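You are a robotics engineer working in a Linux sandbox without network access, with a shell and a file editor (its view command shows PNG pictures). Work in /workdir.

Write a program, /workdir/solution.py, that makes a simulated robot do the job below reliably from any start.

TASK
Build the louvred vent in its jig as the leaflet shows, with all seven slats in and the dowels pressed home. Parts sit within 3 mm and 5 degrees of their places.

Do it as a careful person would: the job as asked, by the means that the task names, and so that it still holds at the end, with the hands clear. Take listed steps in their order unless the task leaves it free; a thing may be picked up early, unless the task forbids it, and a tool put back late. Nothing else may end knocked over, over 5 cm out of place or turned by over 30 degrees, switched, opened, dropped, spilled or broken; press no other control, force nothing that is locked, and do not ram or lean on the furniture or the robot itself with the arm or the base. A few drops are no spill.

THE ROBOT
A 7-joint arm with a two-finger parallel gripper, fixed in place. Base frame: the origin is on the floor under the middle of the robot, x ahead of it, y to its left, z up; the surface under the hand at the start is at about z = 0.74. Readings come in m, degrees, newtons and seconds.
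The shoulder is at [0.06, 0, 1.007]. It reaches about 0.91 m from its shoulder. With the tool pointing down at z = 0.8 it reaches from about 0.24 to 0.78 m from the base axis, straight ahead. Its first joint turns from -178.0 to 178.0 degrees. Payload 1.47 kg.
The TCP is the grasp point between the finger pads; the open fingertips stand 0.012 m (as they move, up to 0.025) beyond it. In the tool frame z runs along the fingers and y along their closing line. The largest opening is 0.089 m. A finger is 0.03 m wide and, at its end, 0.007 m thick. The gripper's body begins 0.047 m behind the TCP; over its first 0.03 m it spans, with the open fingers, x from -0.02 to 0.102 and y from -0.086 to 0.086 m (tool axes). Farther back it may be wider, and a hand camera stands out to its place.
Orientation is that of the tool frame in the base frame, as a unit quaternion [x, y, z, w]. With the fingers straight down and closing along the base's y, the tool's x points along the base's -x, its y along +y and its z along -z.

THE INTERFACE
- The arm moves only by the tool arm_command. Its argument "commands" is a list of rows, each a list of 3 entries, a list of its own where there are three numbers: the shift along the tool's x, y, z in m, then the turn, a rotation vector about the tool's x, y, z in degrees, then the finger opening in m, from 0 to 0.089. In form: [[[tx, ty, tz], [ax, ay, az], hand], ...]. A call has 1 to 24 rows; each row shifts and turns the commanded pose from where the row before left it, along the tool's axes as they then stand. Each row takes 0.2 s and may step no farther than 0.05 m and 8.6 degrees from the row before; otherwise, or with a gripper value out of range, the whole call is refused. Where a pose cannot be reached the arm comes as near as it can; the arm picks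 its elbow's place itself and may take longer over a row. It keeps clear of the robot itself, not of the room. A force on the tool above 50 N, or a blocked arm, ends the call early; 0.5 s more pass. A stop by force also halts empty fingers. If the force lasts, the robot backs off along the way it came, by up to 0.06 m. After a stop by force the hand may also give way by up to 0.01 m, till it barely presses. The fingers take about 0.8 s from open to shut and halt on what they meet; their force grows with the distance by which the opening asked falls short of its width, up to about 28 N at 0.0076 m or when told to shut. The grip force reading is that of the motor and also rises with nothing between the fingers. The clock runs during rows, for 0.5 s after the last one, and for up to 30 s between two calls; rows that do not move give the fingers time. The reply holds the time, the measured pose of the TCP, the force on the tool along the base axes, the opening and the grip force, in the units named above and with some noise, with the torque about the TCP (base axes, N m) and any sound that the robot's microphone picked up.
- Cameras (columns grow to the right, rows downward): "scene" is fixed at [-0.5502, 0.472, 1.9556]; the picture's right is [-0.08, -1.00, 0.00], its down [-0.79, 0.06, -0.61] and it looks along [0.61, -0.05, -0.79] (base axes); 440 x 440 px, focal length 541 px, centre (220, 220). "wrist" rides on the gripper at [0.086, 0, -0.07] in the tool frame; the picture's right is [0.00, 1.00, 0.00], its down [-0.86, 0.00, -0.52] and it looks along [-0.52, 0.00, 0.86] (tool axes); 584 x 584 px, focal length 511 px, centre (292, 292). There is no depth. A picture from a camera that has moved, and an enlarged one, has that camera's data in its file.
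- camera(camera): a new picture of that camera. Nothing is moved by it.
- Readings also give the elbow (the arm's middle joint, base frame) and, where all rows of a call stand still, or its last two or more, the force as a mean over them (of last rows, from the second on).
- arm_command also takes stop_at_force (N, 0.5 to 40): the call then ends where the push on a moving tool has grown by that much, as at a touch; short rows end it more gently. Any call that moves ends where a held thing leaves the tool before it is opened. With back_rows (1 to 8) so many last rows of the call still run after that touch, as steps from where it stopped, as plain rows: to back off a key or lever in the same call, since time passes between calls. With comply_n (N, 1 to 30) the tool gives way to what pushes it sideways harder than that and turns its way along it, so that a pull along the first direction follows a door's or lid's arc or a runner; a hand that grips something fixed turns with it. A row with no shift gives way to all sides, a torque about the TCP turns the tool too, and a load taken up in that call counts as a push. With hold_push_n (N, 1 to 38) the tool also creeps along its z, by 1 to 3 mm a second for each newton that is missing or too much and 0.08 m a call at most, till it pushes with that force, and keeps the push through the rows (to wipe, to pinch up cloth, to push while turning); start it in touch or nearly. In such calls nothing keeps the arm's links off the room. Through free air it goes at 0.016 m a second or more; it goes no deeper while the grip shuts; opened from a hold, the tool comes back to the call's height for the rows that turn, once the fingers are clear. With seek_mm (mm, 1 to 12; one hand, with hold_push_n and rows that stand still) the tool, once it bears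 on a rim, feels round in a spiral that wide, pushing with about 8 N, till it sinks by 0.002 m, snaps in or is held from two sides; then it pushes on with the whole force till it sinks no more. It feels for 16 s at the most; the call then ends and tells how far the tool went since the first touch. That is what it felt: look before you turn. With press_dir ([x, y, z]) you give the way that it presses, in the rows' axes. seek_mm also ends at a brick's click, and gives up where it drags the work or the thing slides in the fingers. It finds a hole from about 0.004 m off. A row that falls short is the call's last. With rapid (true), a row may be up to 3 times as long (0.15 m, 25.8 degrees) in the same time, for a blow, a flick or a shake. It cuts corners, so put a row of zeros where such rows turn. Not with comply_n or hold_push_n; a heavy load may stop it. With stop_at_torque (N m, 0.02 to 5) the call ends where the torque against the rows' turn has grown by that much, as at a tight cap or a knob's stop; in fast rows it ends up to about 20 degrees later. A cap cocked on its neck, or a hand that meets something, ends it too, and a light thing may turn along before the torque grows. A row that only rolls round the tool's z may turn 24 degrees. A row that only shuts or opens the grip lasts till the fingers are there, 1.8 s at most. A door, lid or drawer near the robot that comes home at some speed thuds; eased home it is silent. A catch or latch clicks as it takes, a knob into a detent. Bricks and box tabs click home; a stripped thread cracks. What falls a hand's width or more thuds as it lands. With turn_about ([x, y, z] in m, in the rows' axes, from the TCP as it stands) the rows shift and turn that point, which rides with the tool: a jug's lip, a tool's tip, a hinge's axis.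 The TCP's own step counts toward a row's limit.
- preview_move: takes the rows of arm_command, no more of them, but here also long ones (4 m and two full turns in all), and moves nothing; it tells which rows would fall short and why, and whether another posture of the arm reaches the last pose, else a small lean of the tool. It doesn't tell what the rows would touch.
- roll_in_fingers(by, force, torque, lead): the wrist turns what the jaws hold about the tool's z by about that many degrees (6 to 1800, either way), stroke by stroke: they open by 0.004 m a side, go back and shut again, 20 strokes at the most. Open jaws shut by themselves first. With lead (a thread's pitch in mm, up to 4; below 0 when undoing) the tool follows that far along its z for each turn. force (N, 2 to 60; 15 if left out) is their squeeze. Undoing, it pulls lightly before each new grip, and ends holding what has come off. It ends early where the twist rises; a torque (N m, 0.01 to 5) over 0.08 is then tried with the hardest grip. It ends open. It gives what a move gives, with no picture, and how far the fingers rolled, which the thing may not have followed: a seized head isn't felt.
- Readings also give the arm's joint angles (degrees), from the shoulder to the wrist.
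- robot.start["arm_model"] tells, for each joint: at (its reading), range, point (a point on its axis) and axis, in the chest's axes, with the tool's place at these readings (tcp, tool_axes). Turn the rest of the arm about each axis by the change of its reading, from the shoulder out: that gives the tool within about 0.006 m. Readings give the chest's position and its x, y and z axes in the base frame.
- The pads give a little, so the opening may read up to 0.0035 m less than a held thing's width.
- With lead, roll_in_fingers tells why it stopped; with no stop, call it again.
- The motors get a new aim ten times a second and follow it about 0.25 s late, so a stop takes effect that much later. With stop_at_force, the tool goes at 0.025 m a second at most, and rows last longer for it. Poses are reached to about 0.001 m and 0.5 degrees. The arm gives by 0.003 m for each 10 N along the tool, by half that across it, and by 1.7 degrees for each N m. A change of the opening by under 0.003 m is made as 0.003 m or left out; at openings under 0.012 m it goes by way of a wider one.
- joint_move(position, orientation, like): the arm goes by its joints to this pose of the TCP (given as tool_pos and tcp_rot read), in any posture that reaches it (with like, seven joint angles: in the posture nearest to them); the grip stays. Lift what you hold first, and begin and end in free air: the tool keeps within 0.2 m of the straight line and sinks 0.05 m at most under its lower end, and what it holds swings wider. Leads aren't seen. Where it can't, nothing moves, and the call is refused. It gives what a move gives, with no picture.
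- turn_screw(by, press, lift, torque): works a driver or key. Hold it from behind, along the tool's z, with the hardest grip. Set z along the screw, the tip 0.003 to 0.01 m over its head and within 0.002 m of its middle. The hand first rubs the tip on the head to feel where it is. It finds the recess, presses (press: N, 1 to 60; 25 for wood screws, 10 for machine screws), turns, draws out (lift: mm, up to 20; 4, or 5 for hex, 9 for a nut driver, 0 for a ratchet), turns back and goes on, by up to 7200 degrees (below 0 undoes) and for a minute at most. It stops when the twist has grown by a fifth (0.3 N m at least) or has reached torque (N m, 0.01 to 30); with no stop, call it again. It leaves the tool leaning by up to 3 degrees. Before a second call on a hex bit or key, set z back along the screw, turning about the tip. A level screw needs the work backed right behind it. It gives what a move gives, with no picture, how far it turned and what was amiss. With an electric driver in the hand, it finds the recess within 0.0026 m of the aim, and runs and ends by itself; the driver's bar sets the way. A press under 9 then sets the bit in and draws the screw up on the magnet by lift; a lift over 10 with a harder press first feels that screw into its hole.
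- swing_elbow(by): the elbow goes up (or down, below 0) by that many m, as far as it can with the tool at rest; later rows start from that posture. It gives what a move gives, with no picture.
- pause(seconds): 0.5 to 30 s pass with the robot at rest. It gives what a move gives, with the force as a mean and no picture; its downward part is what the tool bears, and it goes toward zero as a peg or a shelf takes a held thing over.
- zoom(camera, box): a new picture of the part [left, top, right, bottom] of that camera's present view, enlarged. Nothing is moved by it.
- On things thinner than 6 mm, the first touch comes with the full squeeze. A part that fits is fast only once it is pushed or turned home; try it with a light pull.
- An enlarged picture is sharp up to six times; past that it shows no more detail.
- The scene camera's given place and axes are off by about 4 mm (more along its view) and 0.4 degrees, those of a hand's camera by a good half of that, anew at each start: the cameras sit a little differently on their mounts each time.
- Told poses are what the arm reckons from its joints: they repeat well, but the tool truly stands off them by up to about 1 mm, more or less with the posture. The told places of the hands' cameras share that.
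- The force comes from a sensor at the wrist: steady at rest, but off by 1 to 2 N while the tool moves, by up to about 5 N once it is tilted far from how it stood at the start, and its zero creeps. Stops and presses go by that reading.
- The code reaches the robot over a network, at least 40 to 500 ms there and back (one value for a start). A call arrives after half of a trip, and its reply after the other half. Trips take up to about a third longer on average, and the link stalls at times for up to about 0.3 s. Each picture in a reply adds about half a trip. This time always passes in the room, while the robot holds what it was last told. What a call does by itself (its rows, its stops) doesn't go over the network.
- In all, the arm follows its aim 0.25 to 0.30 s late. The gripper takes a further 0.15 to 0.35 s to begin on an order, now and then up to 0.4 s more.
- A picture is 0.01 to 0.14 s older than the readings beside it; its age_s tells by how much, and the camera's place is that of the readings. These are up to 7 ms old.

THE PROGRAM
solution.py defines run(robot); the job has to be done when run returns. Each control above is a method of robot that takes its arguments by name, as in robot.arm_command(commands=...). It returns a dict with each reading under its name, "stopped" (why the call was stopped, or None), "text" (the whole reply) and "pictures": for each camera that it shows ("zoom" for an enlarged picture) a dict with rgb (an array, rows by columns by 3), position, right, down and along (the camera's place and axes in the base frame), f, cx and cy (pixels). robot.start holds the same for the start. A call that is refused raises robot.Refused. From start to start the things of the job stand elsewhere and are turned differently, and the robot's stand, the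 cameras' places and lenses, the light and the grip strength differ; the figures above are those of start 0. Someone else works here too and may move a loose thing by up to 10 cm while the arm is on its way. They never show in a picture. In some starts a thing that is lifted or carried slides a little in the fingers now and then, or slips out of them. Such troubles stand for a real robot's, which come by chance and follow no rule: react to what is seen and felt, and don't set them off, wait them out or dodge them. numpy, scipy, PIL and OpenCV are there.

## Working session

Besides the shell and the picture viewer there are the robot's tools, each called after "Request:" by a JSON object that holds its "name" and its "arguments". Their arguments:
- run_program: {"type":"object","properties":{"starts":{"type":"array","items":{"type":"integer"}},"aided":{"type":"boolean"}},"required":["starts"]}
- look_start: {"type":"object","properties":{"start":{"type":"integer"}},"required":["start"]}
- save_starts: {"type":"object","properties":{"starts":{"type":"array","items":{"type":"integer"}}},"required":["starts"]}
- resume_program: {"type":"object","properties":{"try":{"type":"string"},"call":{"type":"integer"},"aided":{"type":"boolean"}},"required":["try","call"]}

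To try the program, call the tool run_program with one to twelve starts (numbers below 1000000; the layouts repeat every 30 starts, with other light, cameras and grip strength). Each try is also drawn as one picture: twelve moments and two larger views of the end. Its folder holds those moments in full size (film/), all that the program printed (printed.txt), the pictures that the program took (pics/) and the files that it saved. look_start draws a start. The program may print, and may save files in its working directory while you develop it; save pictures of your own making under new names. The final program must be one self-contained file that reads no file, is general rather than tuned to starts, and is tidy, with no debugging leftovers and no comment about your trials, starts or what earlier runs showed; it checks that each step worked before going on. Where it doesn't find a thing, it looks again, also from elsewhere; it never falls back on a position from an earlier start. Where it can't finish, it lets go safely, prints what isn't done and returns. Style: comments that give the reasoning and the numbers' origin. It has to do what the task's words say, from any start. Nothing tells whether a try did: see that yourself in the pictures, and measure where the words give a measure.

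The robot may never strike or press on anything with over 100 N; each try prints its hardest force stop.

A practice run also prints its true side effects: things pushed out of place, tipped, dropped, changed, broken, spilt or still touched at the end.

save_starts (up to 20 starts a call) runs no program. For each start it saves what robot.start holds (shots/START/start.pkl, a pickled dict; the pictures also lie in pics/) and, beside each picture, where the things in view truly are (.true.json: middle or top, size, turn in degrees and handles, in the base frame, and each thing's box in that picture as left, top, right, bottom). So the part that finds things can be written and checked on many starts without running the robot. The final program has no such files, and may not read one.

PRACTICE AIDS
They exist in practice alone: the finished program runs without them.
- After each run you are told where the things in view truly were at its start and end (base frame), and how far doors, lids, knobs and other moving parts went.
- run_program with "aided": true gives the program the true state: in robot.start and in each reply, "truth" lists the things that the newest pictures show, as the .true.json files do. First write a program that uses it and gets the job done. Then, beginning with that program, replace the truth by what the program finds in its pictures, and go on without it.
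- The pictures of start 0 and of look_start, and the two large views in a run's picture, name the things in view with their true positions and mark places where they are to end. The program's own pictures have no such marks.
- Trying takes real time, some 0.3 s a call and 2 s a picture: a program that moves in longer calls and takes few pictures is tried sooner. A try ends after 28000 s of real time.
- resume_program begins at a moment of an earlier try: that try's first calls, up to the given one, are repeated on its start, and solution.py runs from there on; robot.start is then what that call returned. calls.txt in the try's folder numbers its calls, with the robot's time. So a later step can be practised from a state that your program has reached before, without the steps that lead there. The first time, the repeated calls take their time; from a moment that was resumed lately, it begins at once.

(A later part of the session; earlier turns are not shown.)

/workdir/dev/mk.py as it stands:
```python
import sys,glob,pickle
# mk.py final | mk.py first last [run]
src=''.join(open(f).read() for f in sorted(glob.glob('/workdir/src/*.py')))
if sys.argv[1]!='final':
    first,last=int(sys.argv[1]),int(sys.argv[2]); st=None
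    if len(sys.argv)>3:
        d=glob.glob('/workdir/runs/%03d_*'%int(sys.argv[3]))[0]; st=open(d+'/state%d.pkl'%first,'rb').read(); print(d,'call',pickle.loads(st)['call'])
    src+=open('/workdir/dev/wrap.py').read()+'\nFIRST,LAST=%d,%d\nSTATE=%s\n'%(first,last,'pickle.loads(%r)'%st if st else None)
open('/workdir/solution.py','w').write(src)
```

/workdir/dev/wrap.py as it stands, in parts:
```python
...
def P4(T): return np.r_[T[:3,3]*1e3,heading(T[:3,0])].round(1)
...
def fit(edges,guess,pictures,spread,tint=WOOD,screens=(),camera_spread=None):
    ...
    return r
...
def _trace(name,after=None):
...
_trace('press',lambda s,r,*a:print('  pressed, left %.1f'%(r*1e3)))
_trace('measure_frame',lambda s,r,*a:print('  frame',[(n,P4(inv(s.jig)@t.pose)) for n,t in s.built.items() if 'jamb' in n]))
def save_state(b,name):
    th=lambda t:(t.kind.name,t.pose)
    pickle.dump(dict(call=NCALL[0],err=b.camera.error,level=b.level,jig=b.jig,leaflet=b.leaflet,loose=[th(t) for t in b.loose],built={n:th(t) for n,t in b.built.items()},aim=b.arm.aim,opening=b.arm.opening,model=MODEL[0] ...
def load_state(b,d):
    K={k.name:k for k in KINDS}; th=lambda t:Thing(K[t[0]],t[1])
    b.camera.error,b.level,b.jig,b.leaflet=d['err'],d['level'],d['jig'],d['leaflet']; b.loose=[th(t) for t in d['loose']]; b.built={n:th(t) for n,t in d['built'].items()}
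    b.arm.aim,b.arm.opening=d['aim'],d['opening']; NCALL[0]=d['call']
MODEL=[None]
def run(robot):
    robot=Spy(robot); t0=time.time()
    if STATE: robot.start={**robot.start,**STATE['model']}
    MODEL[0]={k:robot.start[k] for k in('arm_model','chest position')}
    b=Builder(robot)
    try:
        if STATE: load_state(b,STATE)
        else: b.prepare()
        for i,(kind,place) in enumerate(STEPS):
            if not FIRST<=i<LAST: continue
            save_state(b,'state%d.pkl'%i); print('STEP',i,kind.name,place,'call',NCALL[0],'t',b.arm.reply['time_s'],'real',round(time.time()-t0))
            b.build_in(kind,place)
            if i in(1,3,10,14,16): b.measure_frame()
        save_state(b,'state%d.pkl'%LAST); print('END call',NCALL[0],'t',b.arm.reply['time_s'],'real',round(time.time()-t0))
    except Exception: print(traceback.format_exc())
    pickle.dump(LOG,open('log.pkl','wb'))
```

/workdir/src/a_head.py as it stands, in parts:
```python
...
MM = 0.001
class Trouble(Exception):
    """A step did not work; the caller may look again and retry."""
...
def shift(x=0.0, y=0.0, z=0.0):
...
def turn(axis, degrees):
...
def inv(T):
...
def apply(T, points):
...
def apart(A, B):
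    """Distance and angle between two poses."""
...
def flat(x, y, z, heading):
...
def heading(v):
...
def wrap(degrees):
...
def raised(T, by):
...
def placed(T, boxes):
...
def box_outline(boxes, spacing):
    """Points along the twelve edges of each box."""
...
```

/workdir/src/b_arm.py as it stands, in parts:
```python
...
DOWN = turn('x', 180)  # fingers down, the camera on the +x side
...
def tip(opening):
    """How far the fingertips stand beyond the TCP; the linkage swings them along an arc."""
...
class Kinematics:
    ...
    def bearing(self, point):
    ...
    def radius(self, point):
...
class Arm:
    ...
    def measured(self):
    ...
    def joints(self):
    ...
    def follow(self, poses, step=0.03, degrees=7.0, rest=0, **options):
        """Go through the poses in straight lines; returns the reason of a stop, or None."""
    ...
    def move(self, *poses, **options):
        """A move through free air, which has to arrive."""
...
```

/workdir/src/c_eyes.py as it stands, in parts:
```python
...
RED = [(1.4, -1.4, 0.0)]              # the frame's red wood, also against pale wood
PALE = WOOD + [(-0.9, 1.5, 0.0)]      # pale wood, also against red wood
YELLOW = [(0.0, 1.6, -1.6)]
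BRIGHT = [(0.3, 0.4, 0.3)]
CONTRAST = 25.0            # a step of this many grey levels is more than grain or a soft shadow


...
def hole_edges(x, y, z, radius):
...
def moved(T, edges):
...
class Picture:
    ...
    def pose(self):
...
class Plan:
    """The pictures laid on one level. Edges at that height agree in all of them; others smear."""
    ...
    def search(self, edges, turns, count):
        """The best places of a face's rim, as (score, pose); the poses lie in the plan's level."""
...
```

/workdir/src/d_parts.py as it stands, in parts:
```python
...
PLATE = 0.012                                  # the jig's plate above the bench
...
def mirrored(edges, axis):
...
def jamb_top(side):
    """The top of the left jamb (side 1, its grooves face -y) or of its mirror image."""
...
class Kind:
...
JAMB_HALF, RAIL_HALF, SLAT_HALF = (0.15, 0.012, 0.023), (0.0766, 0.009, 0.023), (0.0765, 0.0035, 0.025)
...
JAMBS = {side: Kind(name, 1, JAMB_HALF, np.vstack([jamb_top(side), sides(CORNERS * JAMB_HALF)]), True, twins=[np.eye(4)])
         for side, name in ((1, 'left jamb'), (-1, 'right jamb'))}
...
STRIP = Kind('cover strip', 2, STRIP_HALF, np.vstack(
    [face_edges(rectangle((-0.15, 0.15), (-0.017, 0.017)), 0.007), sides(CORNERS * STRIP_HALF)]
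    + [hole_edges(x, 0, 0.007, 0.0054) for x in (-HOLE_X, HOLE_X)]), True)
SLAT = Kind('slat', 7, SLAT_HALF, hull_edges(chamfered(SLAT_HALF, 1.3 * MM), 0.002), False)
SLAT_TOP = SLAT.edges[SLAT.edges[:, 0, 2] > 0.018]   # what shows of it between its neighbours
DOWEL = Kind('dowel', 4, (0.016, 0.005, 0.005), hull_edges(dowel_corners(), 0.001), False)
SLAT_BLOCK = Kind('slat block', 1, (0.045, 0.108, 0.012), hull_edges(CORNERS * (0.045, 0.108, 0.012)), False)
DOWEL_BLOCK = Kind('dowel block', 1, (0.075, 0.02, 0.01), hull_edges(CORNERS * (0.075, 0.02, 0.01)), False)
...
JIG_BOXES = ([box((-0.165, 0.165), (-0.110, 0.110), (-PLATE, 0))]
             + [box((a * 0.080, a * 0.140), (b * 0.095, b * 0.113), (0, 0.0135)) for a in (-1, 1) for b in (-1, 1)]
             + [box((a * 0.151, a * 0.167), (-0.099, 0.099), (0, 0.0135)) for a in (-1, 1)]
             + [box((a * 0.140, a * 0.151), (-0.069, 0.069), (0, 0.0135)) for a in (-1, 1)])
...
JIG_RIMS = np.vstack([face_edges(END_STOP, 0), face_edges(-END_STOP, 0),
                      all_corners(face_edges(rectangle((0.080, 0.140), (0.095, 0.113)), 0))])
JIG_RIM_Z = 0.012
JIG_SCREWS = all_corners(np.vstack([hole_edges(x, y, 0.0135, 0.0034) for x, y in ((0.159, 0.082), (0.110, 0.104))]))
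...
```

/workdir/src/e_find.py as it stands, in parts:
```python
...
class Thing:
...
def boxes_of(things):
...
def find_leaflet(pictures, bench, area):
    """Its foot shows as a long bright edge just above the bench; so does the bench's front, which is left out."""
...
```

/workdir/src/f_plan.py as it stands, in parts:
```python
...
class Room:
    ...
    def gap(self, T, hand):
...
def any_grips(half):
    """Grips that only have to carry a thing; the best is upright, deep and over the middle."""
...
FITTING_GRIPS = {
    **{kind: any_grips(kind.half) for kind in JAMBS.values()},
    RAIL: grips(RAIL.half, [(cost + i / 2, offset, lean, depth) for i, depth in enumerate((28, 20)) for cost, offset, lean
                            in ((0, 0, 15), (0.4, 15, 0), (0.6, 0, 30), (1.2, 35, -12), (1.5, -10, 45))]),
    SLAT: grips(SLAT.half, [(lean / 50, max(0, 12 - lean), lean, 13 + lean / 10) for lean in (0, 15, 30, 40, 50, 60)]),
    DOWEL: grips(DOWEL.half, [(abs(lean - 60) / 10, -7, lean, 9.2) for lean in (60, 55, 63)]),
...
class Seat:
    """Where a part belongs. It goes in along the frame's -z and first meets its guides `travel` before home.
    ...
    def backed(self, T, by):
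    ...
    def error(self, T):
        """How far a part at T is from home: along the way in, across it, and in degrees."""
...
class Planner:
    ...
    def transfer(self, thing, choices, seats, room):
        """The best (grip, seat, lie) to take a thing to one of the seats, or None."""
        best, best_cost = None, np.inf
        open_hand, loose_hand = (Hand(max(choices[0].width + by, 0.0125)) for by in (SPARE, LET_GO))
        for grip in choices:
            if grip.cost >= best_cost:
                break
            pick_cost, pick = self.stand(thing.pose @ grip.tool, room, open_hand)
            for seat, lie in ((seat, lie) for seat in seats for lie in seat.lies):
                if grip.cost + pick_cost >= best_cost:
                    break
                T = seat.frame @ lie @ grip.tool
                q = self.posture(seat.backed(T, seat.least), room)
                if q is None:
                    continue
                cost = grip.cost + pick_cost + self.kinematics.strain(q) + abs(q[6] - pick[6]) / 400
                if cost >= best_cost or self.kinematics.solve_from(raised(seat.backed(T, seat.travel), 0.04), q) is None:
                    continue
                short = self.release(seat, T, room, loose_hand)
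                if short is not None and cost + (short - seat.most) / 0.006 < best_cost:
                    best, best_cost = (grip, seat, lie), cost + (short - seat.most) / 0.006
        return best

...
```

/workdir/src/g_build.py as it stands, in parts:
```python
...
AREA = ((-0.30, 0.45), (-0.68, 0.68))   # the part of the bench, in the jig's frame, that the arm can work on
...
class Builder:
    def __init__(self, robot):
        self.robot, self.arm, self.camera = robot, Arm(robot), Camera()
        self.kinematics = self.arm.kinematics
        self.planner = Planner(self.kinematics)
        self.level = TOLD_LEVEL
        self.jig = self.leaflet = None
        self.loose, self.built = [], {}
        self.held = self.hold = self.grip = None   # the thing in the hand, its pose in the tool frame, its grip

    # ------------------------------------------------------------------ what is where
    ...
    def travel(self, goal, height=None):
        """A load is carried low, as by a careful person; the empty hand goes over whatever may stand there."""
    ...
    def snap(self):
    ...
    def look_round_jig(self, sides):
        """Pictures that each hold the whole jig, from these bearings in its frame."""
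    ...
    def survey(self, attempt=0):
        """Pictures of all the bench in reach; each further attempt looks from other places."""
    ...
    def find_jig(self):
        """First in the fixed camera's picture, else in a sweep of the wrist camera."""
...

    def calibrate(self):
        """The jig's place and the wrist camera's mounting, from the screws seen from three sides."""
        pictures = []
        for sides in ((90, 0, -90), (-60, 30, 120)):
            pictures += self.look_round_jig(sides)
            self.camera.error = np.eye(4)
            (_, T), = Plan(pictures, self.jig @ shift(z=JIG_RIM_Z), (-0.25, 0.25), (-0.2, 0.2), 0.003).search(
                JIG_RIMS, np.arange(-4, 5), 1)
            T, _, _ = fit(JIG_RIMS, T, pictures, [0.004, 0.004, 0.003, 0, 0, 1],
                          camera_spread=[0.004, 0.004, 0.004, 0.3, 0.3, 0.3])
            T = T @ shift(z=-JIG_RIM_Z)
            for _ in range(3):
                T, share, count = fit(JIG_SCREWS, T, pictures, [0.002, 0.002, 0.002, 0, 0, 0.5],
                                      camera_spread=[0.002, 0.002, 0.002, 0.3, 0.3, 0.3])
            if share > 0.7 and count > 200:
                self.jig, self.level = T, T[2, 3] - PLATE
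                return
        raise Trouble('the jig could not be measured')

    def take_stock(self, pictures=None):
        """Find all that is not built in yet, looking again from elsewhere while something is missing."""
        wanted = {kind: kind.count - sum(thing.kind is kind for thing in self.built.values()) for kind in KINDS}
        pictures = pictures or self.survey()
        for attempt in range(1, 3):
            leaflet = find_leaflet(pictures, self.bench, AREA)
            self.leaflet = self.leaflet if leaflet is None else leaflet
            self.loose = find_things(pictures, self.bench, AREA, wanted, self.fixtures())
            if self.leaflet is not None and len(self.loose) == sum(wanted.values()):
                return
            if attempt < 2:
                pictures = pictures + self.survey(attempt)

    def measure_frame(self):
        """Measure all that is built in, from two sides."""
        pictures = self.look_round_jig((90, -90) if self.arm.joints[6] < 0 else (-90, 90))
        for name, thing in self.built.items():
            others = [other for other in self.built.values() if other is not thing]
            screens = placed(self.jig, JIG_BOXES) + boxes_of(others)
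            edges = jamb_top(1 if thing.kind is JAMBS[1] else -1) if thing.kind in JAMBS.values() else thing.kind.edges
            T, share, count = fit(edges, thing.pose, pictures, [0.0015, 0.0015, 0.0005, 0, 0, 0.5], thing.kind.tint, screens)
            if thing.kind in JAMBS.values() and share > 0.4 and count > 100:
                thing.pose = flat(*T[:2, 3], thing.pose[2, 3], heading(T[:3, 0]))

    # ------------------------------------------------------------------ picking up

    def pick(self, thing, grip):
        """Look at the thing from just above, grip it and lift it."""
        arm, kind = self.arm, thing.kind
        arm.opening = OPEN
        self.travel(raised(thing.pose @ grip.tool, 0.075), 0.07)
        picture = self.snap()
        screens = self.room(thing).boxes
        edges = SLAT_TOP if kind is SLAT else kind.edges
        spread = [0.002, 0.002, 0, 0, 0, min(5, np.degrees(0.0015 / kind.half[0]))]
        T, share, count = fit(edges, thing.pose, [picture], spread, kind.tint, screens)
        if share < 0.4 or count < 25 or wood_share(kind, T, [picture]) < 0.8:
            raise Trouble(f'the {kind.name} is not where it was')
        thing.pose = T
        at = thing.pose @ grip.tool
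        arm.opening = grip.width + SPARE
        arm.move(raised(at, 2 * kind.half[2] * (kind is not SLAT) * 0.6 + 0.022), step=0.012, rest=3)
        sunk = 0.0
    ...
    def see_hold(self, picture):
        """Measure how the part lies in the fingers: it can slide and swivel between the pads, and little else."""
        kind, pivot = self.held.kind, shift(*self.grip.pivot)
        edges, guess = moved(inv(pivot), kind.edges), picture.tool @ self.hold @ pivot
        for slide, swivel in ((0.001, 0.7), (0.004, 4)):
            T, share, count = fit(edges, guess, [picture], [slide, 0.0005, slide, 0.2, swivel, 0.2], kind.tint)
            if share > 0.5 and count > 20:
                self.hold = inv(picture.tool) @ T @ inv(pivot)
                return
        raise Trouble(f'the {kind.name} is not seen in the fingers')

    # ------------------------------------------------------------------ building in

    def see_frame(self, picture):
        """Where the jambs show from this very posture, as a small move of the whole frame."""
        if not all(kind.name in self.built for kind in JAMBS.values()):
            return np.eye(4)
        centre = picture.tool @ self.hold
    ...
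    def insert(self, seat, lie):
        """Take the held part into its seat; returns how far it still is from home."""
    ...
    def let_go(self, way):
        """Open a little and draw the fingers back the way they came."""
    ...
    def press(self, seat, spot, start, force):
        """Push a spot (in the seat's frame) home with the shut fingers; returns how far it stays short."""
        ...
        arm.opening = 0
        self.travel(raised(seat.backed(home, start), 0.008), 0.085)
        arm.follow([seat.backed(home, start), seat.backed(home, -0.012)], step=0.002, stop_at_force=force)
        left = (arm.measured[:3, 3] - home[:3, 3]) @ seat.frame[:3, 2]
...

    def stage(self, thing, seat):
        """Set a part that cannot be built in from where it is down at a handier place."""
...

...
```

```bash
cd /workdir && python - <<'E'
def sub(f,a,b,n=1):
    s=open(f).read(); assert s.count(a)>=1,(f,a); open(f,'w').write(s.replace(a,b) if n==0 else s.replace(a,b,n))
def cut(f,a,b,new):
    s=open(f).read(); i=s.index(a); j=s.index(b,i); open(f,'w').write(s[:i]+new+s[j:])
f='src/f_plan.py'
sub(f,'''"""The best (grip, seat, lie) to take a thing to one of the seats, or None."""''','''"""The best (cost, grip, seat, lie) to take a thing to one of the seats, or None."""''')
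sub(f,'''                    best, best_cost = (grip, seat, lie), cost + (short - seat.most) / 0.006
''','''                    best_cost = cost + (short - seat.most) / 0.006
                    best = best_cost, grip, seat, lie
''')
f='src/g_build.py'
sub(f,"        self.loose, self.built = [], {}\n","        self.loose, self.built = [], {}\n        self.floor = None                          # corners of the part of the bench that is known to bear things\n")
cut(f,"    def calibrate(self):","    def take_stock(",'''    def feel_plate(self):
        """Pictures can't well tell the plate's height from the camera's own, so touch the plate."""
        arm = self.arm
        arm.opening = 0
        home = flat(*self.jig[:3, 3], self.kinematics.bearing(self.jig[:3, 3])) @ DOWN @ shift(z=-tip(0))
        self.travel(raised(home, 0.03))
        if not arm.follow([raised(home, -0.02)], step=0.004, stop_at_force=3):
            raise Trouble('the jig\\'s plate was not felt')
        self.jig = raised(self.jig, arm.measured[2, 3] - home[2, 3])
        self.level = self.jig[2, 3] - PLATE
        arm.move(raised(home, 0.04))

    def calibrate(self):
        """The jig's place and the wrist camera's mounting, from the screws seen from three sides."""
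        pictures = []
        for sides in ((90, 0, -90), (-60, 30, 120)):
            pictures += self.look_round_jig(sides)
            self.camera.error = np.eye(4)
            (_, T), = Plan(pictures, self.jig @ shift(z=JIG_RIM_Z), (-0.25, 0.25), (-0.2, 0.2), 0.003).search(
                JIG_RIMS, np.arange(-4, 5), 1)
            T, _, _ = fit(JIG_RIMS, T, pictures, [0.004, 0.004, 0, 0, 0, 1],
                          camera_spread=[0.004, 0.004, 0.004, 0.3, 0.3, 0.3])
            T = T @ shift(z=-JIG_RIM_Z)
            for _ in range(3):
                T, share, count = fit(JIG_SCREWS, T, pictures, [0.002, 0.002, 0, 0, 0, 0.5],
                                      camera_spread=[0.002, 0.002, 0.002, 0.3, 0.3, 0.3])
            if share > 0.7 and count > 200:
                self.jig = T
                return
        raise Trouble('the jig could not be measured')

''')
cut(f,"    def measure_frame(self):","    # ------------------------------------------------------------------ picking up",'''    def look_into_jig(self):
        """A picture from whichever side is nearer; the jambs, which the jig leaves some play, are measured anew."""
        side = 90 if self.arm.joints[6] < 0 else -90
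        pictures = self.look_round_jig([side]) or self.look_round_jig([-side, 0])
        if not pictures:
            raise Trouble('the jig cannot be looked into')
        for side, kind in JAMBS.items():
            if kind.name in self.built:
                jamb = self.built[kind.name]
                T, share, count = fit(jamb_top(side), jamb.pose, pictures, [0.0012, 0.0012, 0, 0, 0, 0.3], RED,
                                      boxes_of(thing for thing in self.built.values() if thing.kind in (DOWEL, STRIP)))
                if share > 0.4 and count > 100:
                    jamb.pose = T
        return pictures

    def see_seated(self, seat, pictures):
        """How far the seat's part shows from home along its way in, or None where it does not show there."""
        kind, home = seat.kind, seat.frame @ seat.lies[0]
        screens = placed(self.jig, JIG_BOXES) + boxes_of(thing for name, thing in self.built.items() if name != seat.name)
        edges = {SLAT: SLAT_TOP, DOWEL: DOWEL_END}.get(kind, kind.edges)
        # Only a slat's way in runs across the view; the depth of the other parts is felt.
        spread = [0.0003, 0.0003, 0.008, 0, 0.5, 0.1] if kind is SLAT else [0.001, 0.001, 0.0005, 0, 0, 0.4 * (kind is not DOWEL)]
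        T, share, count = fit(edges, seat.frame if kind is DOWEL else home, pictures, spread, kind.tint, screens)
        return seat.error(T)[0] if share > 0.4 and count > 8 else None

''')
sub('src/d_parts.py',"SLAT_BLOCK = Kind(","DOWEL_END = mirrored(hole_edges(0, 0, 0.0142, 0.005), 0) * [[1], [1], [-1], [1], [1]]   # its upper end as it stands\nSLAT_BLOCK = Kind(")
cut(f,"    def stage(self, thing, seat):","STEPS = ",'''    def free_spots(self, thing):
        """Seats on the bare bench, the handiest first: at an easy reach, and near the jig."""
        kind, room = thing.kind, self.room(thing)
        spots = [flat(*apply(self.bench, (x, y, 0)) + [0, 0, kind.half[2]], heading(self.jig[:3, 0]) + a)
                 for x in np.arange(*AREA[0], 0.04) for y in np.arange(*AREA[1], 0.04) for a in range(0, 180, 30)]
        spots.sort(key=lambda T: 3 * abs(self.kinematics.radius(T[:3, 3]) - 0.42) + apart(T, self.jig)[0])
        for T in spots:
            points = apply(T, kind.points)
            if (points[:, :2] @ self.floor[:, :2].T + self.floor[:, 2]).max() < 0 and gap(points, room.boxes) > 0.025:
                yield Seat('bench', kind, T, [np.eye(4), turn('z', 180)], 0.004)

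    def set_down(self, spot, lie):
        """Lower the held part till the bench bears it."""
        home = spot.frame @ lie @ inv(self.hold)
        self.travel(raised(home, 0.02))
        if not self.arm.follow([raised(home, 0.006), raised(home, -0.008)], step=0.002, stop_at_force=3):
            raise Trouble(f'the bench was not felt under the {self.held.kind.name}')
        thing = self.held
        self.let_go(spot.frame[:3, 2])
        thing.pose = flat(*thing.pose[:2, 3], spot.frame[2, 3], heading(thing.pose[:3, 0]))
        self.loose.append(thing)

    def stage(self, thing, seat):
        """Move a part that can't be built in from where it lies to a place from where it can."""
        room, options = self.room(thing), []
        for spot in self.free_spots(thing):
            onward = self.planner.transfer(Thing(thing.kind, spot.frame), FITTING_GRIPS[thing.kind], [seat], room)
            there = onward and self.planner.transfer(thing, any_grips(thing.kind.half), [spot], room)
            if there:
                options.append((onward[0] + there[0], there))
            if len(options) > 5:
                break
        if not options:
            raise Trouble(f'no grip takes the {thing.kind.name} to its place')
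        _, grip, spot, lie = min(options, key=lambda option: option[0])[1]
        self.pick(thing, grip)
        self.set_down(spot, lie)

    def plan(self, seat):
        """The handiest loose part for the seat, its grip and how it is to lie there."""
        for _ in range(3):
            things = sorted((thing for thing in self.loose if thing.kind is seat.kind),
                            key=lambda thing: self.kinematics.radius(thing.pose[:3, 3]))
            if not things:
                raise Trouble(f'no {seat.kind.name} is to be found')
            for thing in things:
                plan = self.planner.transfer(thing, FITTING_GRIPS[seat.kind], [seat], self.room(thing))
                if plan:
                    return thing, plan[1], plan[3]
            self.stage(things[0], seat)
        raise Trouble(f'no grip takes the {seat.kind.name} to its place')

    def build_in(self, kind, place):
        seat = self.seat(kind, place)
        thing, grip, lie = self.plan(seat)
        self.pick(thing, grip)
        left = self.insert(seat, lie)
        self.let_go(seat.frame[:3, 2])
        if kind is DOWEL:
            left = self.press(seat, (0, 0, kind.half[0]), left, 30)
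        thing.pose = seat.frame @ lie
        self.built[seat.name] = thing
        pictures = self.look_into_jig()
        seen = self.see_seated(self.seat(kind, place), pictures)
        print('  seen', seen)
        if kind is SLAT and seen is not None and seen > 2 * MM:
            left = self.press(seat, (0, -0.0028, SLAT_HALF[2] - 0.0006), seen, 12)

    def prepare(self):
        self.find_jig()
        pictures = self.survey()
        self.leaflet = find_leaflet(pictures, self.bench, AREA)
        self.feel_plate()
        self.calibrate()
        self.take_stock(pictures)
        self.floor = ConvexHull(self.room().points[self.room().points[:, 2] < self.level + 0.02][:, :2]).equations


''')
sub(f,'''        self.floor = ConvexHull(self.room().points[self.room().points[:, 2] < self.level + 0.02][:, :2]).equations
''','''        self.floor = self.find_floor()

    def find_floor(self):
        points = box_outline(placed(self.jig, JIG_BOXES) + boxes_of(self.loose), 1)
        return ConvexHull(points[:, :2]).equations
''')
sub(f,"        self.travel(raised(seat.backed(home, start), 0.008), 0.085)\n        arm.follow([seat.backed(home, start), seat.backed(home, -0.012)]","        self.travel(seat.backed(home, start + 0.008), 0.085)\n        arm.follow([seat.backed(home, -0.014)]")
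f='dev/wrap.py'
sub(f,"_trace('measure_frame',","_trace('feel_plate',lambda s,r:print('LEVEL',s.level))\n_trace('set_down',lambda s,r,*a:print('  set down',P4(s.loose[-1].pose)))\n_trace('look_into_jig',")
sub(f,"            if i in(1,3,10,14,16): b.measure_frame()\n","")
sub(f,"dict(call=NCALL[0],err","dict(floor=b.floor,call=NCALL[0],err")
sub(f,"    b.arm.aim,b.arm.opening=d['aim']","    b.floor=d['floor'] if 'floor' in d else b.find_floor()\n    b.arm.aim,b.arm.opening=d['aim']")
E
python - <<'E'
exec(open('/workdir/dev/lib.py').read())
print(DOWEL_END[:2])
E
python dev/mk.py 7 17 10
```

```text
[[[-0.0049 -0.0008  0.0142]
  [ 0.1564 -0.9877  0.    ]
  [-0.9877 -0.1564 -0.    ]
  [-0.      0.      1.    ]
  [ 0.     -0.     -1.    ]]

 [[-0.0045 -0.0023  0.0142]
  [ 0.454  -0.891   0.    ]
  [-0.891  -0.454  -0.    ]
  [-0.      0.      1.    ]
  [ 0.     -0.     -1.    ]]]
/workdir/runs/010_start12 call 161
```

```bash
cd /workdir && cat > dev/ed.py <<'E'
def sub(f,a,b,n=1):
    s=open(f).read(); assert s.count(a)>=1,(f,a); open(f,'w').write(s.replace(a,b) if n==0 else s.replace(a,b,n))
def cut(f,a,b,new):
    s=open(f).read(); i=s.index(a); j=s.index(b,i); open(f,'w').write(s[:i]+new+s[j:])
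A,B,C,D,E,F,G=['/workdir/src/'+n+'.py' for n in('a_head','b_arm','c_eyes','d_parts','e_find','f_plan','g_build')]
W='/workdir/dev/wrap.py'
E
python - <<'E'
exec(open('/workdir/dev/ed.py').read())
cut(D,"DOWEL_END =","SLAT_BLOCK = Kind(","")
cut(G,"        edges = {SLAT: SLAT_TOP, DOWEL","        return seat.error(T)[0] if",'''        # Only a slat's way in runs across the view; the depth of the other parts is felt.
        edges, spread = ((SLAT_TOP, [0.0003, 0.0003, 0.008, 0, 0.5, 0.1]) if kind is SLAT else
                         (kind.edges, [0.001, 0.001, 0.001, 0, 0, 0.3]))
        T, share, count = fit(edges, home, pictures, spread, kind.tint, screens)
''')
E
python dev/mk.py 7 17 10
```

```text
/workdir/runs/010_start12 call 161
```

Request:
{"name": "resume_program", "arguments": {"try": "010_start12", "call": 161}}

```text
start 12: the program ran to its end; ended at 561 s after 87 calls; force stops 0; side effects: louvre dowel2 is still touched; picture: runs/011_start12/film.png
truly, at the start (base frame, m): jamb middle [0.407, 0.156, 0.763], turned 177.0 degrees; end rail middle [0.305, -0.228, 0.763], turned 8.0 degrees; cover strip middle [0.564, 0.335, 0.747], turned 179.0 degrees; jamb middle [0.453, 0.256, 0.763], turned -178.0 degrees; end rail middle [0.354, -0.194, 0.763], turned -1.0 degrees; cover strip middle [0.576, 0.44, 0.747], turned -4.0 degrees; slat middle [0.603, -0.215, 0.773], turned -87.0 degrees; slat middle [0.572, -0.219, 0.773], turned -87.0 degrees; slat middle [0.541, -0.216, 0.773], turned -87.0 degrees; slat middle [0.51, -0.22, 0.773], turned -87.0 degrees; slat middle [0.48, -0.223, 0.773], turned -87.0 degrees; slat middle [0.448, -0.221, 0.773], turned -87.0 degrees; slat middle [0.418, -0.224, 0.773], turned -87.0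 degrees; dowel middle [0.363, -0.416, 0.745], turned -141.0 degrees; dowel middle [0.26, -0.259, 0.745], turned 166.0 degrees; dowel middle [0.581, -0.421, 0.745], turned 13.0 degrees
truly, at the end (base frame, m): jamb middle [0.451, 0.091, 0.775], turned 180.0 degrees; end rail middle [0.319, 0.01, 0.775], turned 0.0 degrees; cover strip middle [0.564, 0.335, 0.747], turned 179.0 degrees; jamb middle [0.45, -0.073, 0.775], turned 180.0 degrees; end rail middle [0.581, 0.009, 0.775], turned 0.0 degrees; cover strip middle [0.576, 0.44, 0.747], turned -4.0 degrees; slat middle [0.512, 0.009, 0.777], turned 90.0 degrees; slat middle [0.481, 0.009, 0.777], turned 90.0 degrees; slat middle [0.45, 0.009, 0.777], turned 90.0 degrees; slat middle [0.419, 0.009, 0.777], turned 90.0 degrees; slat middle [0.388, 0.009, 0.777], turned 90.0 degrees; slat middle [0.357, 0.009, 0.777], turned 90.0 degrees; dowel middle [0.363, -0.416, 0.745], turned -141.0 degrees; dowel middle [0.346, 0.096, 0.829], turned 178.0 degrees; dowel middle [0.581, -0.421, 0.745], turned 13.0 degrees; dowel middle [0.316, -0.336, 0.745], turned 75.0 degrees
  0.   -0.75] share 1.00 n 158
    call 221 t 499.9 F [-0.4, -0.2, -0.1] M [0.02, -0.04, -0.03] w 0.0165 
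  picked slat grip [ -3.1    0.    38.37 173.87   0.    46.59] cost 0.6 w 0.0067
    at [ 464.8   12.   855.  -112.6] q [  16   -7    1  156  -94   42 -158] off [-0.18 -0.1  -0.24]
    fit see_hold pic 13 d [-0.09 -0.16  0.01  0.    0.   -0.05] share 0.94 n 49
    fit see_frame pic 13 d [ 0.01 -0.33 -0.    0.    0.    0.05] share 0.96 n 137
    call 228 t 518.5 F [-0.7, 2.0, -0.4] M [-0.19, -0.07, -0.09] w 0.0067 
    fit see_hold pic 14 d [-0.05  0.01  0.04 -0.   -0.01 -0.02] share 1.00 n 52
    seat error 30.8 0.8 0.2 left 30.4 short 0.030500000000000003
  inserted, left 30.8
    at [450.3  71.8 971.9  89.7] q [  8 -14  -1 132   7  62 -86] off [-0.44  0.34  0.19]
    fit look_into_jig pic 15 d [-0.14  0.07  0.    0.    0.    0.  ] share 0.59 n 163
    fit look_into_jig pic 15 d [-0.17 -0.07  0.    0.    0.   -0.03] share 0.95 n 204
  frame [('left jamb', array([ 0.5, 81.5, 23. , -0. ])), ('right jamb', array([  0.5, -82. ,  23. ,  -0.1]))]
    fit see_seated pic 15 d [ 0.    0.    0.6   0.   -0.03  0.  ] share 1.00 n 69
  seen 0.0006042735244507769
STEP 11 dowel (1, -1) call 235 t 532.6 real 205
    at [ 256.2 -278.8  841.3   79.1] q [ -73   29    0  110   24   97 -162] off [0.27 0.22 0.04]
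    fit pick pic 16 d [ 0.17  0.43  0.    0.    0.   -3.04] share 0.96 n 78
    call 240 t 544.2 F [-0.5, 0.2, 0.8] M [-0.14, 0.01, -0.07] w 0.0204 
    call 241 t 546.5 F [-0.5, 0.0, 1.1] M [-0.09, 0.01, -0.04] w 0.0204 stopped in row 7: the force on the tool changed by as much as was aske
    sunk 0.01304883693942216
  picked dowel grip [-20.48   0.    22.06 155.88   0.    90.  ] cost 0.0 w 0.0101
    at [346.  117.1 849.2  89.7] q [ -4  -8  41 145 -21  61 -40] off [-0.2  -0.15 -0.44]
    fit see_hold pic 17 d [ 0.29 -0.01  0.06 -0.   -0.   -0.  ] share 0.33 n 4
    fit see_hold pic 17 d [ 0.33 -0.    0.06 -0.   -0.01 -0.  ] share 0.33 n 4
Traceback (most recent call last):
  File "solution.py", line 1429, in run
    b.build_in(kind,place)
    ~~~~~~~~~~^^^^^^^^^^^^
  File "solution.py", line 1336, in build_in
    left = self.insert(seat, lie)
  File "solution.py", line 1396, in g
    r=f(self,*a,**k)
  File "solution.py", line 1233, in insert
    self.see_hold(picture)
    ~~~~~~~~~~~~~^^^^^^^^^
  File "solution.py", line 1194, in see_hold
    raise Trouble(f'the {kind.name} is not seen in the fingers')
<run_path>.Trouble: the dowel is not seen in the fingers
```

```bash
cd /workdir && grep -E "STEP|seat error|seen|see_frame|call .*F" runs/011_start12/printed.txt | cut -c1-150; python dev/ov.py 11 '[15,16,17]' 3 0.95
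```

```text
STEP 7 slat 3 call 161 t 362.5 real 0
    call 166 t 372.9 F [-0.4, -0.3, 0.3] M [-0.01, -0.02, -0.04] w 0.0171 
    fit see_frame pic 1 d [ 0.34 -0.47  0.38  0.    0.    0.08] share 0.94 n 258
    call 173 t 390.6 F [-1.2, 4.3, -0.4] M [-0.14, -0.02, 0.01] w 0.0067 
    seat error 30.8 0.7 0.1 left 30.4 short 0.030500000000000003
  seen 0.00031426088432165433
STEP 8 slat 4 call 179 t 402.4 real 50
    call 184 t 413.6 F [-0.3, -0.2, 0.1] M [0.01, -0.01, -0.01] w 0.0168 
    fit see_frame pic 5 d [ 0.07 -0.57  0.3   0.    0.    0.07] share 0.95 n 232
    call 191 t 431.2 F [-0.6, 1.8, -0.5] M [-0.17, -0.06, -0.07] w 0.0067 
    seat error 30.6 0.6 0.3 left 30.2 short 0.030500000000000003
  seen 0.0004650442053896475
STEP 9 slat 5 call 198 t 446.3 real 98
    call 203 t 457.4 F [-0.5, -0.2, -0.1] M [0.02, -0.05, -0.03] w 0.0171 
    fit see_frame pic 9 d [ 0.02 -0.55  0.08  0.    0.    0.08] share 0.97 n 181
    call 210 t 475.1 F [-0.7, 3.0, -0.2] M [-0.14, -0.05, -0.04] w 0.0067 
    seat error 30.1 0.8 0.2 left 29.8 short 0.029
  seen 0.00034507711811951336
STEP 10 slat 6 call 217 t 490.3 real 155
    call 221 t 499.9 F [-0.4, -0.2, -0.1] M [0.02, -0.04, -0.03] w 0.0165 
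    fit see_frame pic 13 d [ 0.01 -0.33 -0.    0.    0.    0.05] share 0.96 n 137
    call 228 t 518.5 F [-0.7, 2.0, -0.4] M [-0.19, -0.07, -0.09] w 0.0067 
    seat error 30.8 0.8 0.2 left 30.4 short 0.030500000000000003
  seen 0.0006042735244507769
STEP 11 dowel (1, -1) call 235 t 532.6 real 205
    call 240 t 544.2 F [-0.5, 0.2, 0.8] M [-0.14, 0.01, -0.07] w 0.0204 
    call 241 t 546.5 F [-0.5, 0.0, 1.1] M [-0.09, 0.01, -0.04] w 0.0204 stopped in row 7: the force on the tool changed by as much as was aske
    raise Trouble(f'the {kind.name} is not seen in the fingers')
<run_path>.Trouble: the dowel is not seen in the fingers
```

View /workdir/pics/v.png

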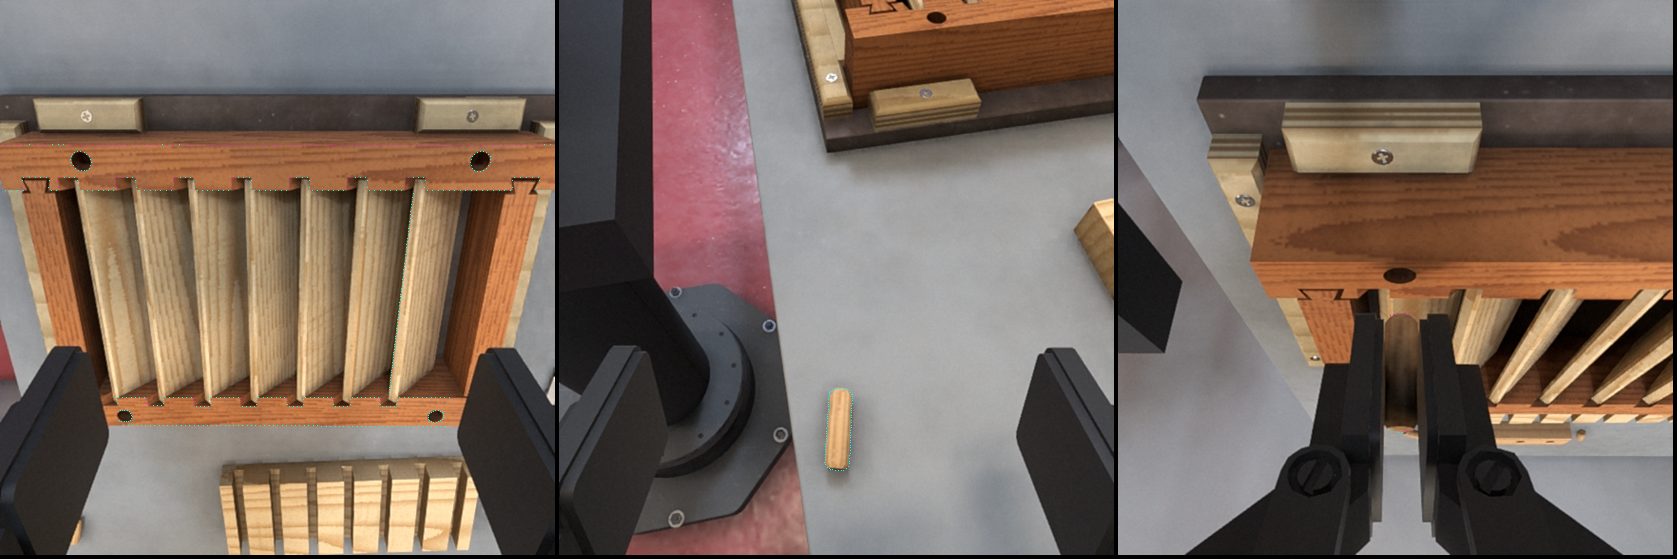

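```bash
cd /workdir && python dev/ov.py 11 '[17]' 1 4 '(210,260,390,490)'
```

```text
(no output)
```

View /workdir/pics/v.png

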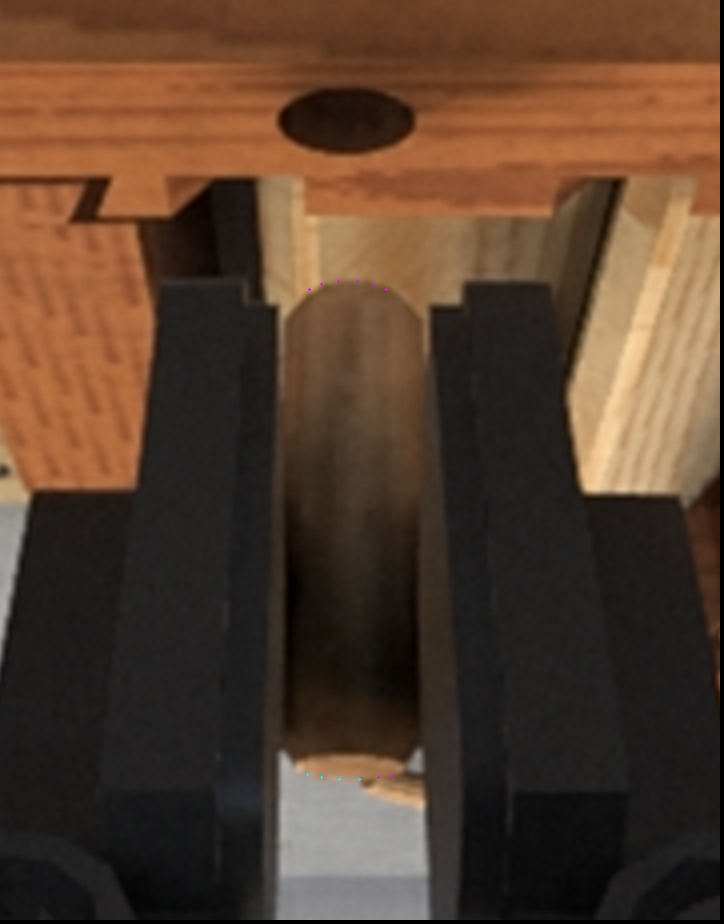

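```bash
cd /workdir && python - <<'E'
exec(open('/workdir/dev/ed.py').read())
sub(C,"BRIGHT = [(0.3, 0.4, 0.3)]\n","BRIGHT = [(0.3, 0.4, 0.3)]\nDARK = [(-0.4, -0.5, -0.4)]\n")
cut(G,"        for slide, swivel in ((0.001, 0.7)","    # ------------------------------------------------------------------ building in",'''        # Of a dowel only the two ends show, and the lower one lies in the fingers' shade.
        tint, enough = (PALE + DARK, 6) if kind is DOWEL else (kind.tint, 20)
        for slide, swivel in ((0.001, 0.7), (0.004, 4)):
            T, share, count = fit(edges, guess, [picture], [slide, 0.0005, slide, 0.2, swivel, 0.2], tint)
            if share > 0.5 and count > enough:
                self.hold = inv(picture.tool) @ T @ inv(pivot)
                return
        raise Trouble(f'the {kind.name} is not seen in the fingers')

''')
sub(G,"        edges, guess = moved(inv(pivot), kind.edges), picture.tool @ self.hold @ pivot\n","        edges, guess = moved(inv(pivot), kind.edges), picture.tool @ self.hold @ pivot\n")
sub(G,'''            picture = self.snap()
            self.see_hold(picture)
            along, across, angle''','''            picture = self.snap()
            if seat.kind is not DOWEL:
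                self.see_hold(picture)
            along, across, angle''')
E
python dev/mk.py 11 17 11
```

```text
/workdir/runs/011_start12 call 235
```

Request:
{"name": "resume_program", "arguments": {"try": "011_start12", "call": 235}}

```text
start 12: the program ran to its end; ended at 838 s after 138 calls; force stops 0; side effects: louvre strip2 is still touched; picture: runs/012_start12/film.png
truly, at the start (base frame, m): jamb middle [0.407, 0.156, 0.763], turned 177.0 degrees; end rail middle [0.305, -0.228, 0.763], turned 8.0 degrees; cover strip middle [0.564, 0.335, 0.747], turned 179.0 degrees; jamb middle [0.453, 0.256, 0.763], turned -178.0 degrees; end rail middle [0.354, -0.194, 0.763], turned -1.0 degrees; cover strip middle [0.576, 0.44, 0.747], turned -4.0 degrees; slat middle [0.603, -0.215, 0.773], turned -87.0 degrees; slat middle [0.572, -0.219, 0.773], turned -87.0 degrees; slat middle [0.541, -0.216, 0.773], turned -87.0 degrees; slat middle [0.51, -0.22, 0.773], turned -87.0 degrees; slat middle [0.48, -0.223, 0.773], turned -87.0 degrees; slat middle [0.448, -0.221, 0.773], turned -87.0 degrees; slat middle [0.418, -0.224, 0.773], turned -87.0 degrees; dowel middle [0.363, -0.416, 0.745], turned -141.0 degrees; dowel middle [0.26, -0.259, 0.745], turned 166.0 degrees; dowel middle [0.581, -0.421, 0.745], turned 13.0 degrees
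truly, at the end (base frame, m): jamb middle [0.451, 0.092, 0.775], turned 180.0 degrees; end rail middle [0.319, 0.01, 0.775], turned 0.0 degrees; cover strip middle [0.451, 0.095, 0.805], turned 180.0 degrees; jamb middle [0.45, -0.073, 0.775], turned 180.0 degrees; end rail middle [0.581, 0.009, 0.775], turned 0.0 degrees; cover strip middle [0.575, 0.439, 0.826], turned -4.0 degrees; slat middle [0.543, 0.01, 0.777], turned 90.0 degrees; slat middle [0.512, 0.009, 0.777], turned 90.0 degrees; slat middle [0.481, 0.01, 0.777], turned 90.0 degrees; slat middle [0.45, 0.009, 0.777], turned 90.0 degrees; slat middle [0.419, 0.009, 0.777], turned 90.0 degrees; slat middle [0.388, 0.009, 0.777], turned 90.0 degrees; slat middle [0.357, 0.009, 0.777], turned 90.0 degrees; dowel middle [0.345, -0.076, 0.804], turned -10.0 degrees
. ,  -0. ]))]
    fit see_seated pic 16 d [ 0.05  0.1  -0.16  0.   -0.   -0.  ] share 0.74 n 31
  seen -4.95950152991087e-05
STEP 15 cover strip (1, 0) call 349 t 786.5 real 344
    at [603.9 334.5 840.8  -0.9] q [23 41 12 81 -9 59 38] off [ 0.48 -0.89  0.18]
    fit pick pic 17 d [ 0.69  0.35  0.    0.    0.   -0.21] share 0.95 n 220
    call 353 t 796.9 F [-0.8, 0.6, -0.8] M [-0.1, -0.14, 0.02] w 0.044 
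  picked cover strip grip [-40.    0.   19.8   0.  180.    0. ] cost 0.8 w 0.0339
    at [491.2 129.1 852.9  -0.4] q [  7   6  10 130  -2  44  18] off [ 0.23 -0.05  0.15]
    fit see_hold pic 18 d [ 0.28  0.25 -0.09 -0.   -0.02 -0.04] share 0.74 n 61
    fit see_frame pic 18 d [-0.01  0.78 -0.14  0.    0.    0.03] share 0.52 n 26
    call 359 t 809.0 F [-2.0, 0.5, 0.8] M [-0.08, -0.33, 0.02] w 0.0339 
    fit see_hold pic 19 d [ 0.14  0.04 -0.39 -0.   -0.2  -0.02] share 0.98 n 80
    seat error -0.3 0.2 0.2 left -0.3 short 0.0
  inserted, left -0.3
    at [449.6 -51.8 971.9 -90.3] q [ -9 -15   4 132  -6  63  88] off [ 0.28 -0.39  0.17]
    fit look_into_jig pic 20 d [0. 0. 0. 0. 0. 0.] share 0.00 n 0
    fit look_into_jig pic 20 d [-0.2   0.43  0.    0.    0.    0.01] share 0.86 n 211
  frame [('left jamb', array([ 0.6, 80.8, 23. , -0.1])), ('right jamb', array([  0.2, -82.3,  23. ,  -0. ]))]
    fit see_seated pic 20 d [-0.01  0.25  0.11  0.    0.   -0.11] share 0.60 n 143
  seen 0.00010743816266367556
STEP 16 cover strip (-1, 0) call 364 t 818.0 real 393
    at [617.2 437.1 841.   -4.1] q [38 61  0 44  0 75 42] off [ 0.01 -0.04  0.01]
    fit pick pic 21 d [-0.56 -0.07  0.    0.    0.   -0.29] share 0.94 n 216
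    call 369 t 830.3 F [-0.9, 0.6, -0.8] M [-0.09, -0.13, 0.02] w 0.044 
  picked cover strip grip [-40.    0.   19.8   0.  180.    0. ] cost 0.8 w 0.0339
Traceback (most recent call last):
  File "solution.py", line 1433, in run
    b.build_in(kind,place)
    ~~~~~~~~~~^^^^^^^^^^^^
  File "solution.py", line 1340, in build_in
    left = self.insert(seat, lie)
  File "solution.py", line 1400, in g
    r=f(self,*a,**k)
  File "solution.py", line 1234, in insert
    self.travel(hover)
    ~~~~~~~~~~~^^^^^^^
  File "solution.py", line 1400, in g
    r=f(self,*a,**k)
  File "solution.py", line 1016, in travel
    self.arm.move(*poses, step=0.045, degrees=8.4, rest=1)
    ~~~~~~~~~~~~~^^^^^^^^^^^^^^^^^^^^^^^^^^^^^^^^^^^^^^^^^
  File "solution.py", line 320, in move
    raise Trouble('a pose was not reached')
<run_path>.Trouble: a pose was not reached
```

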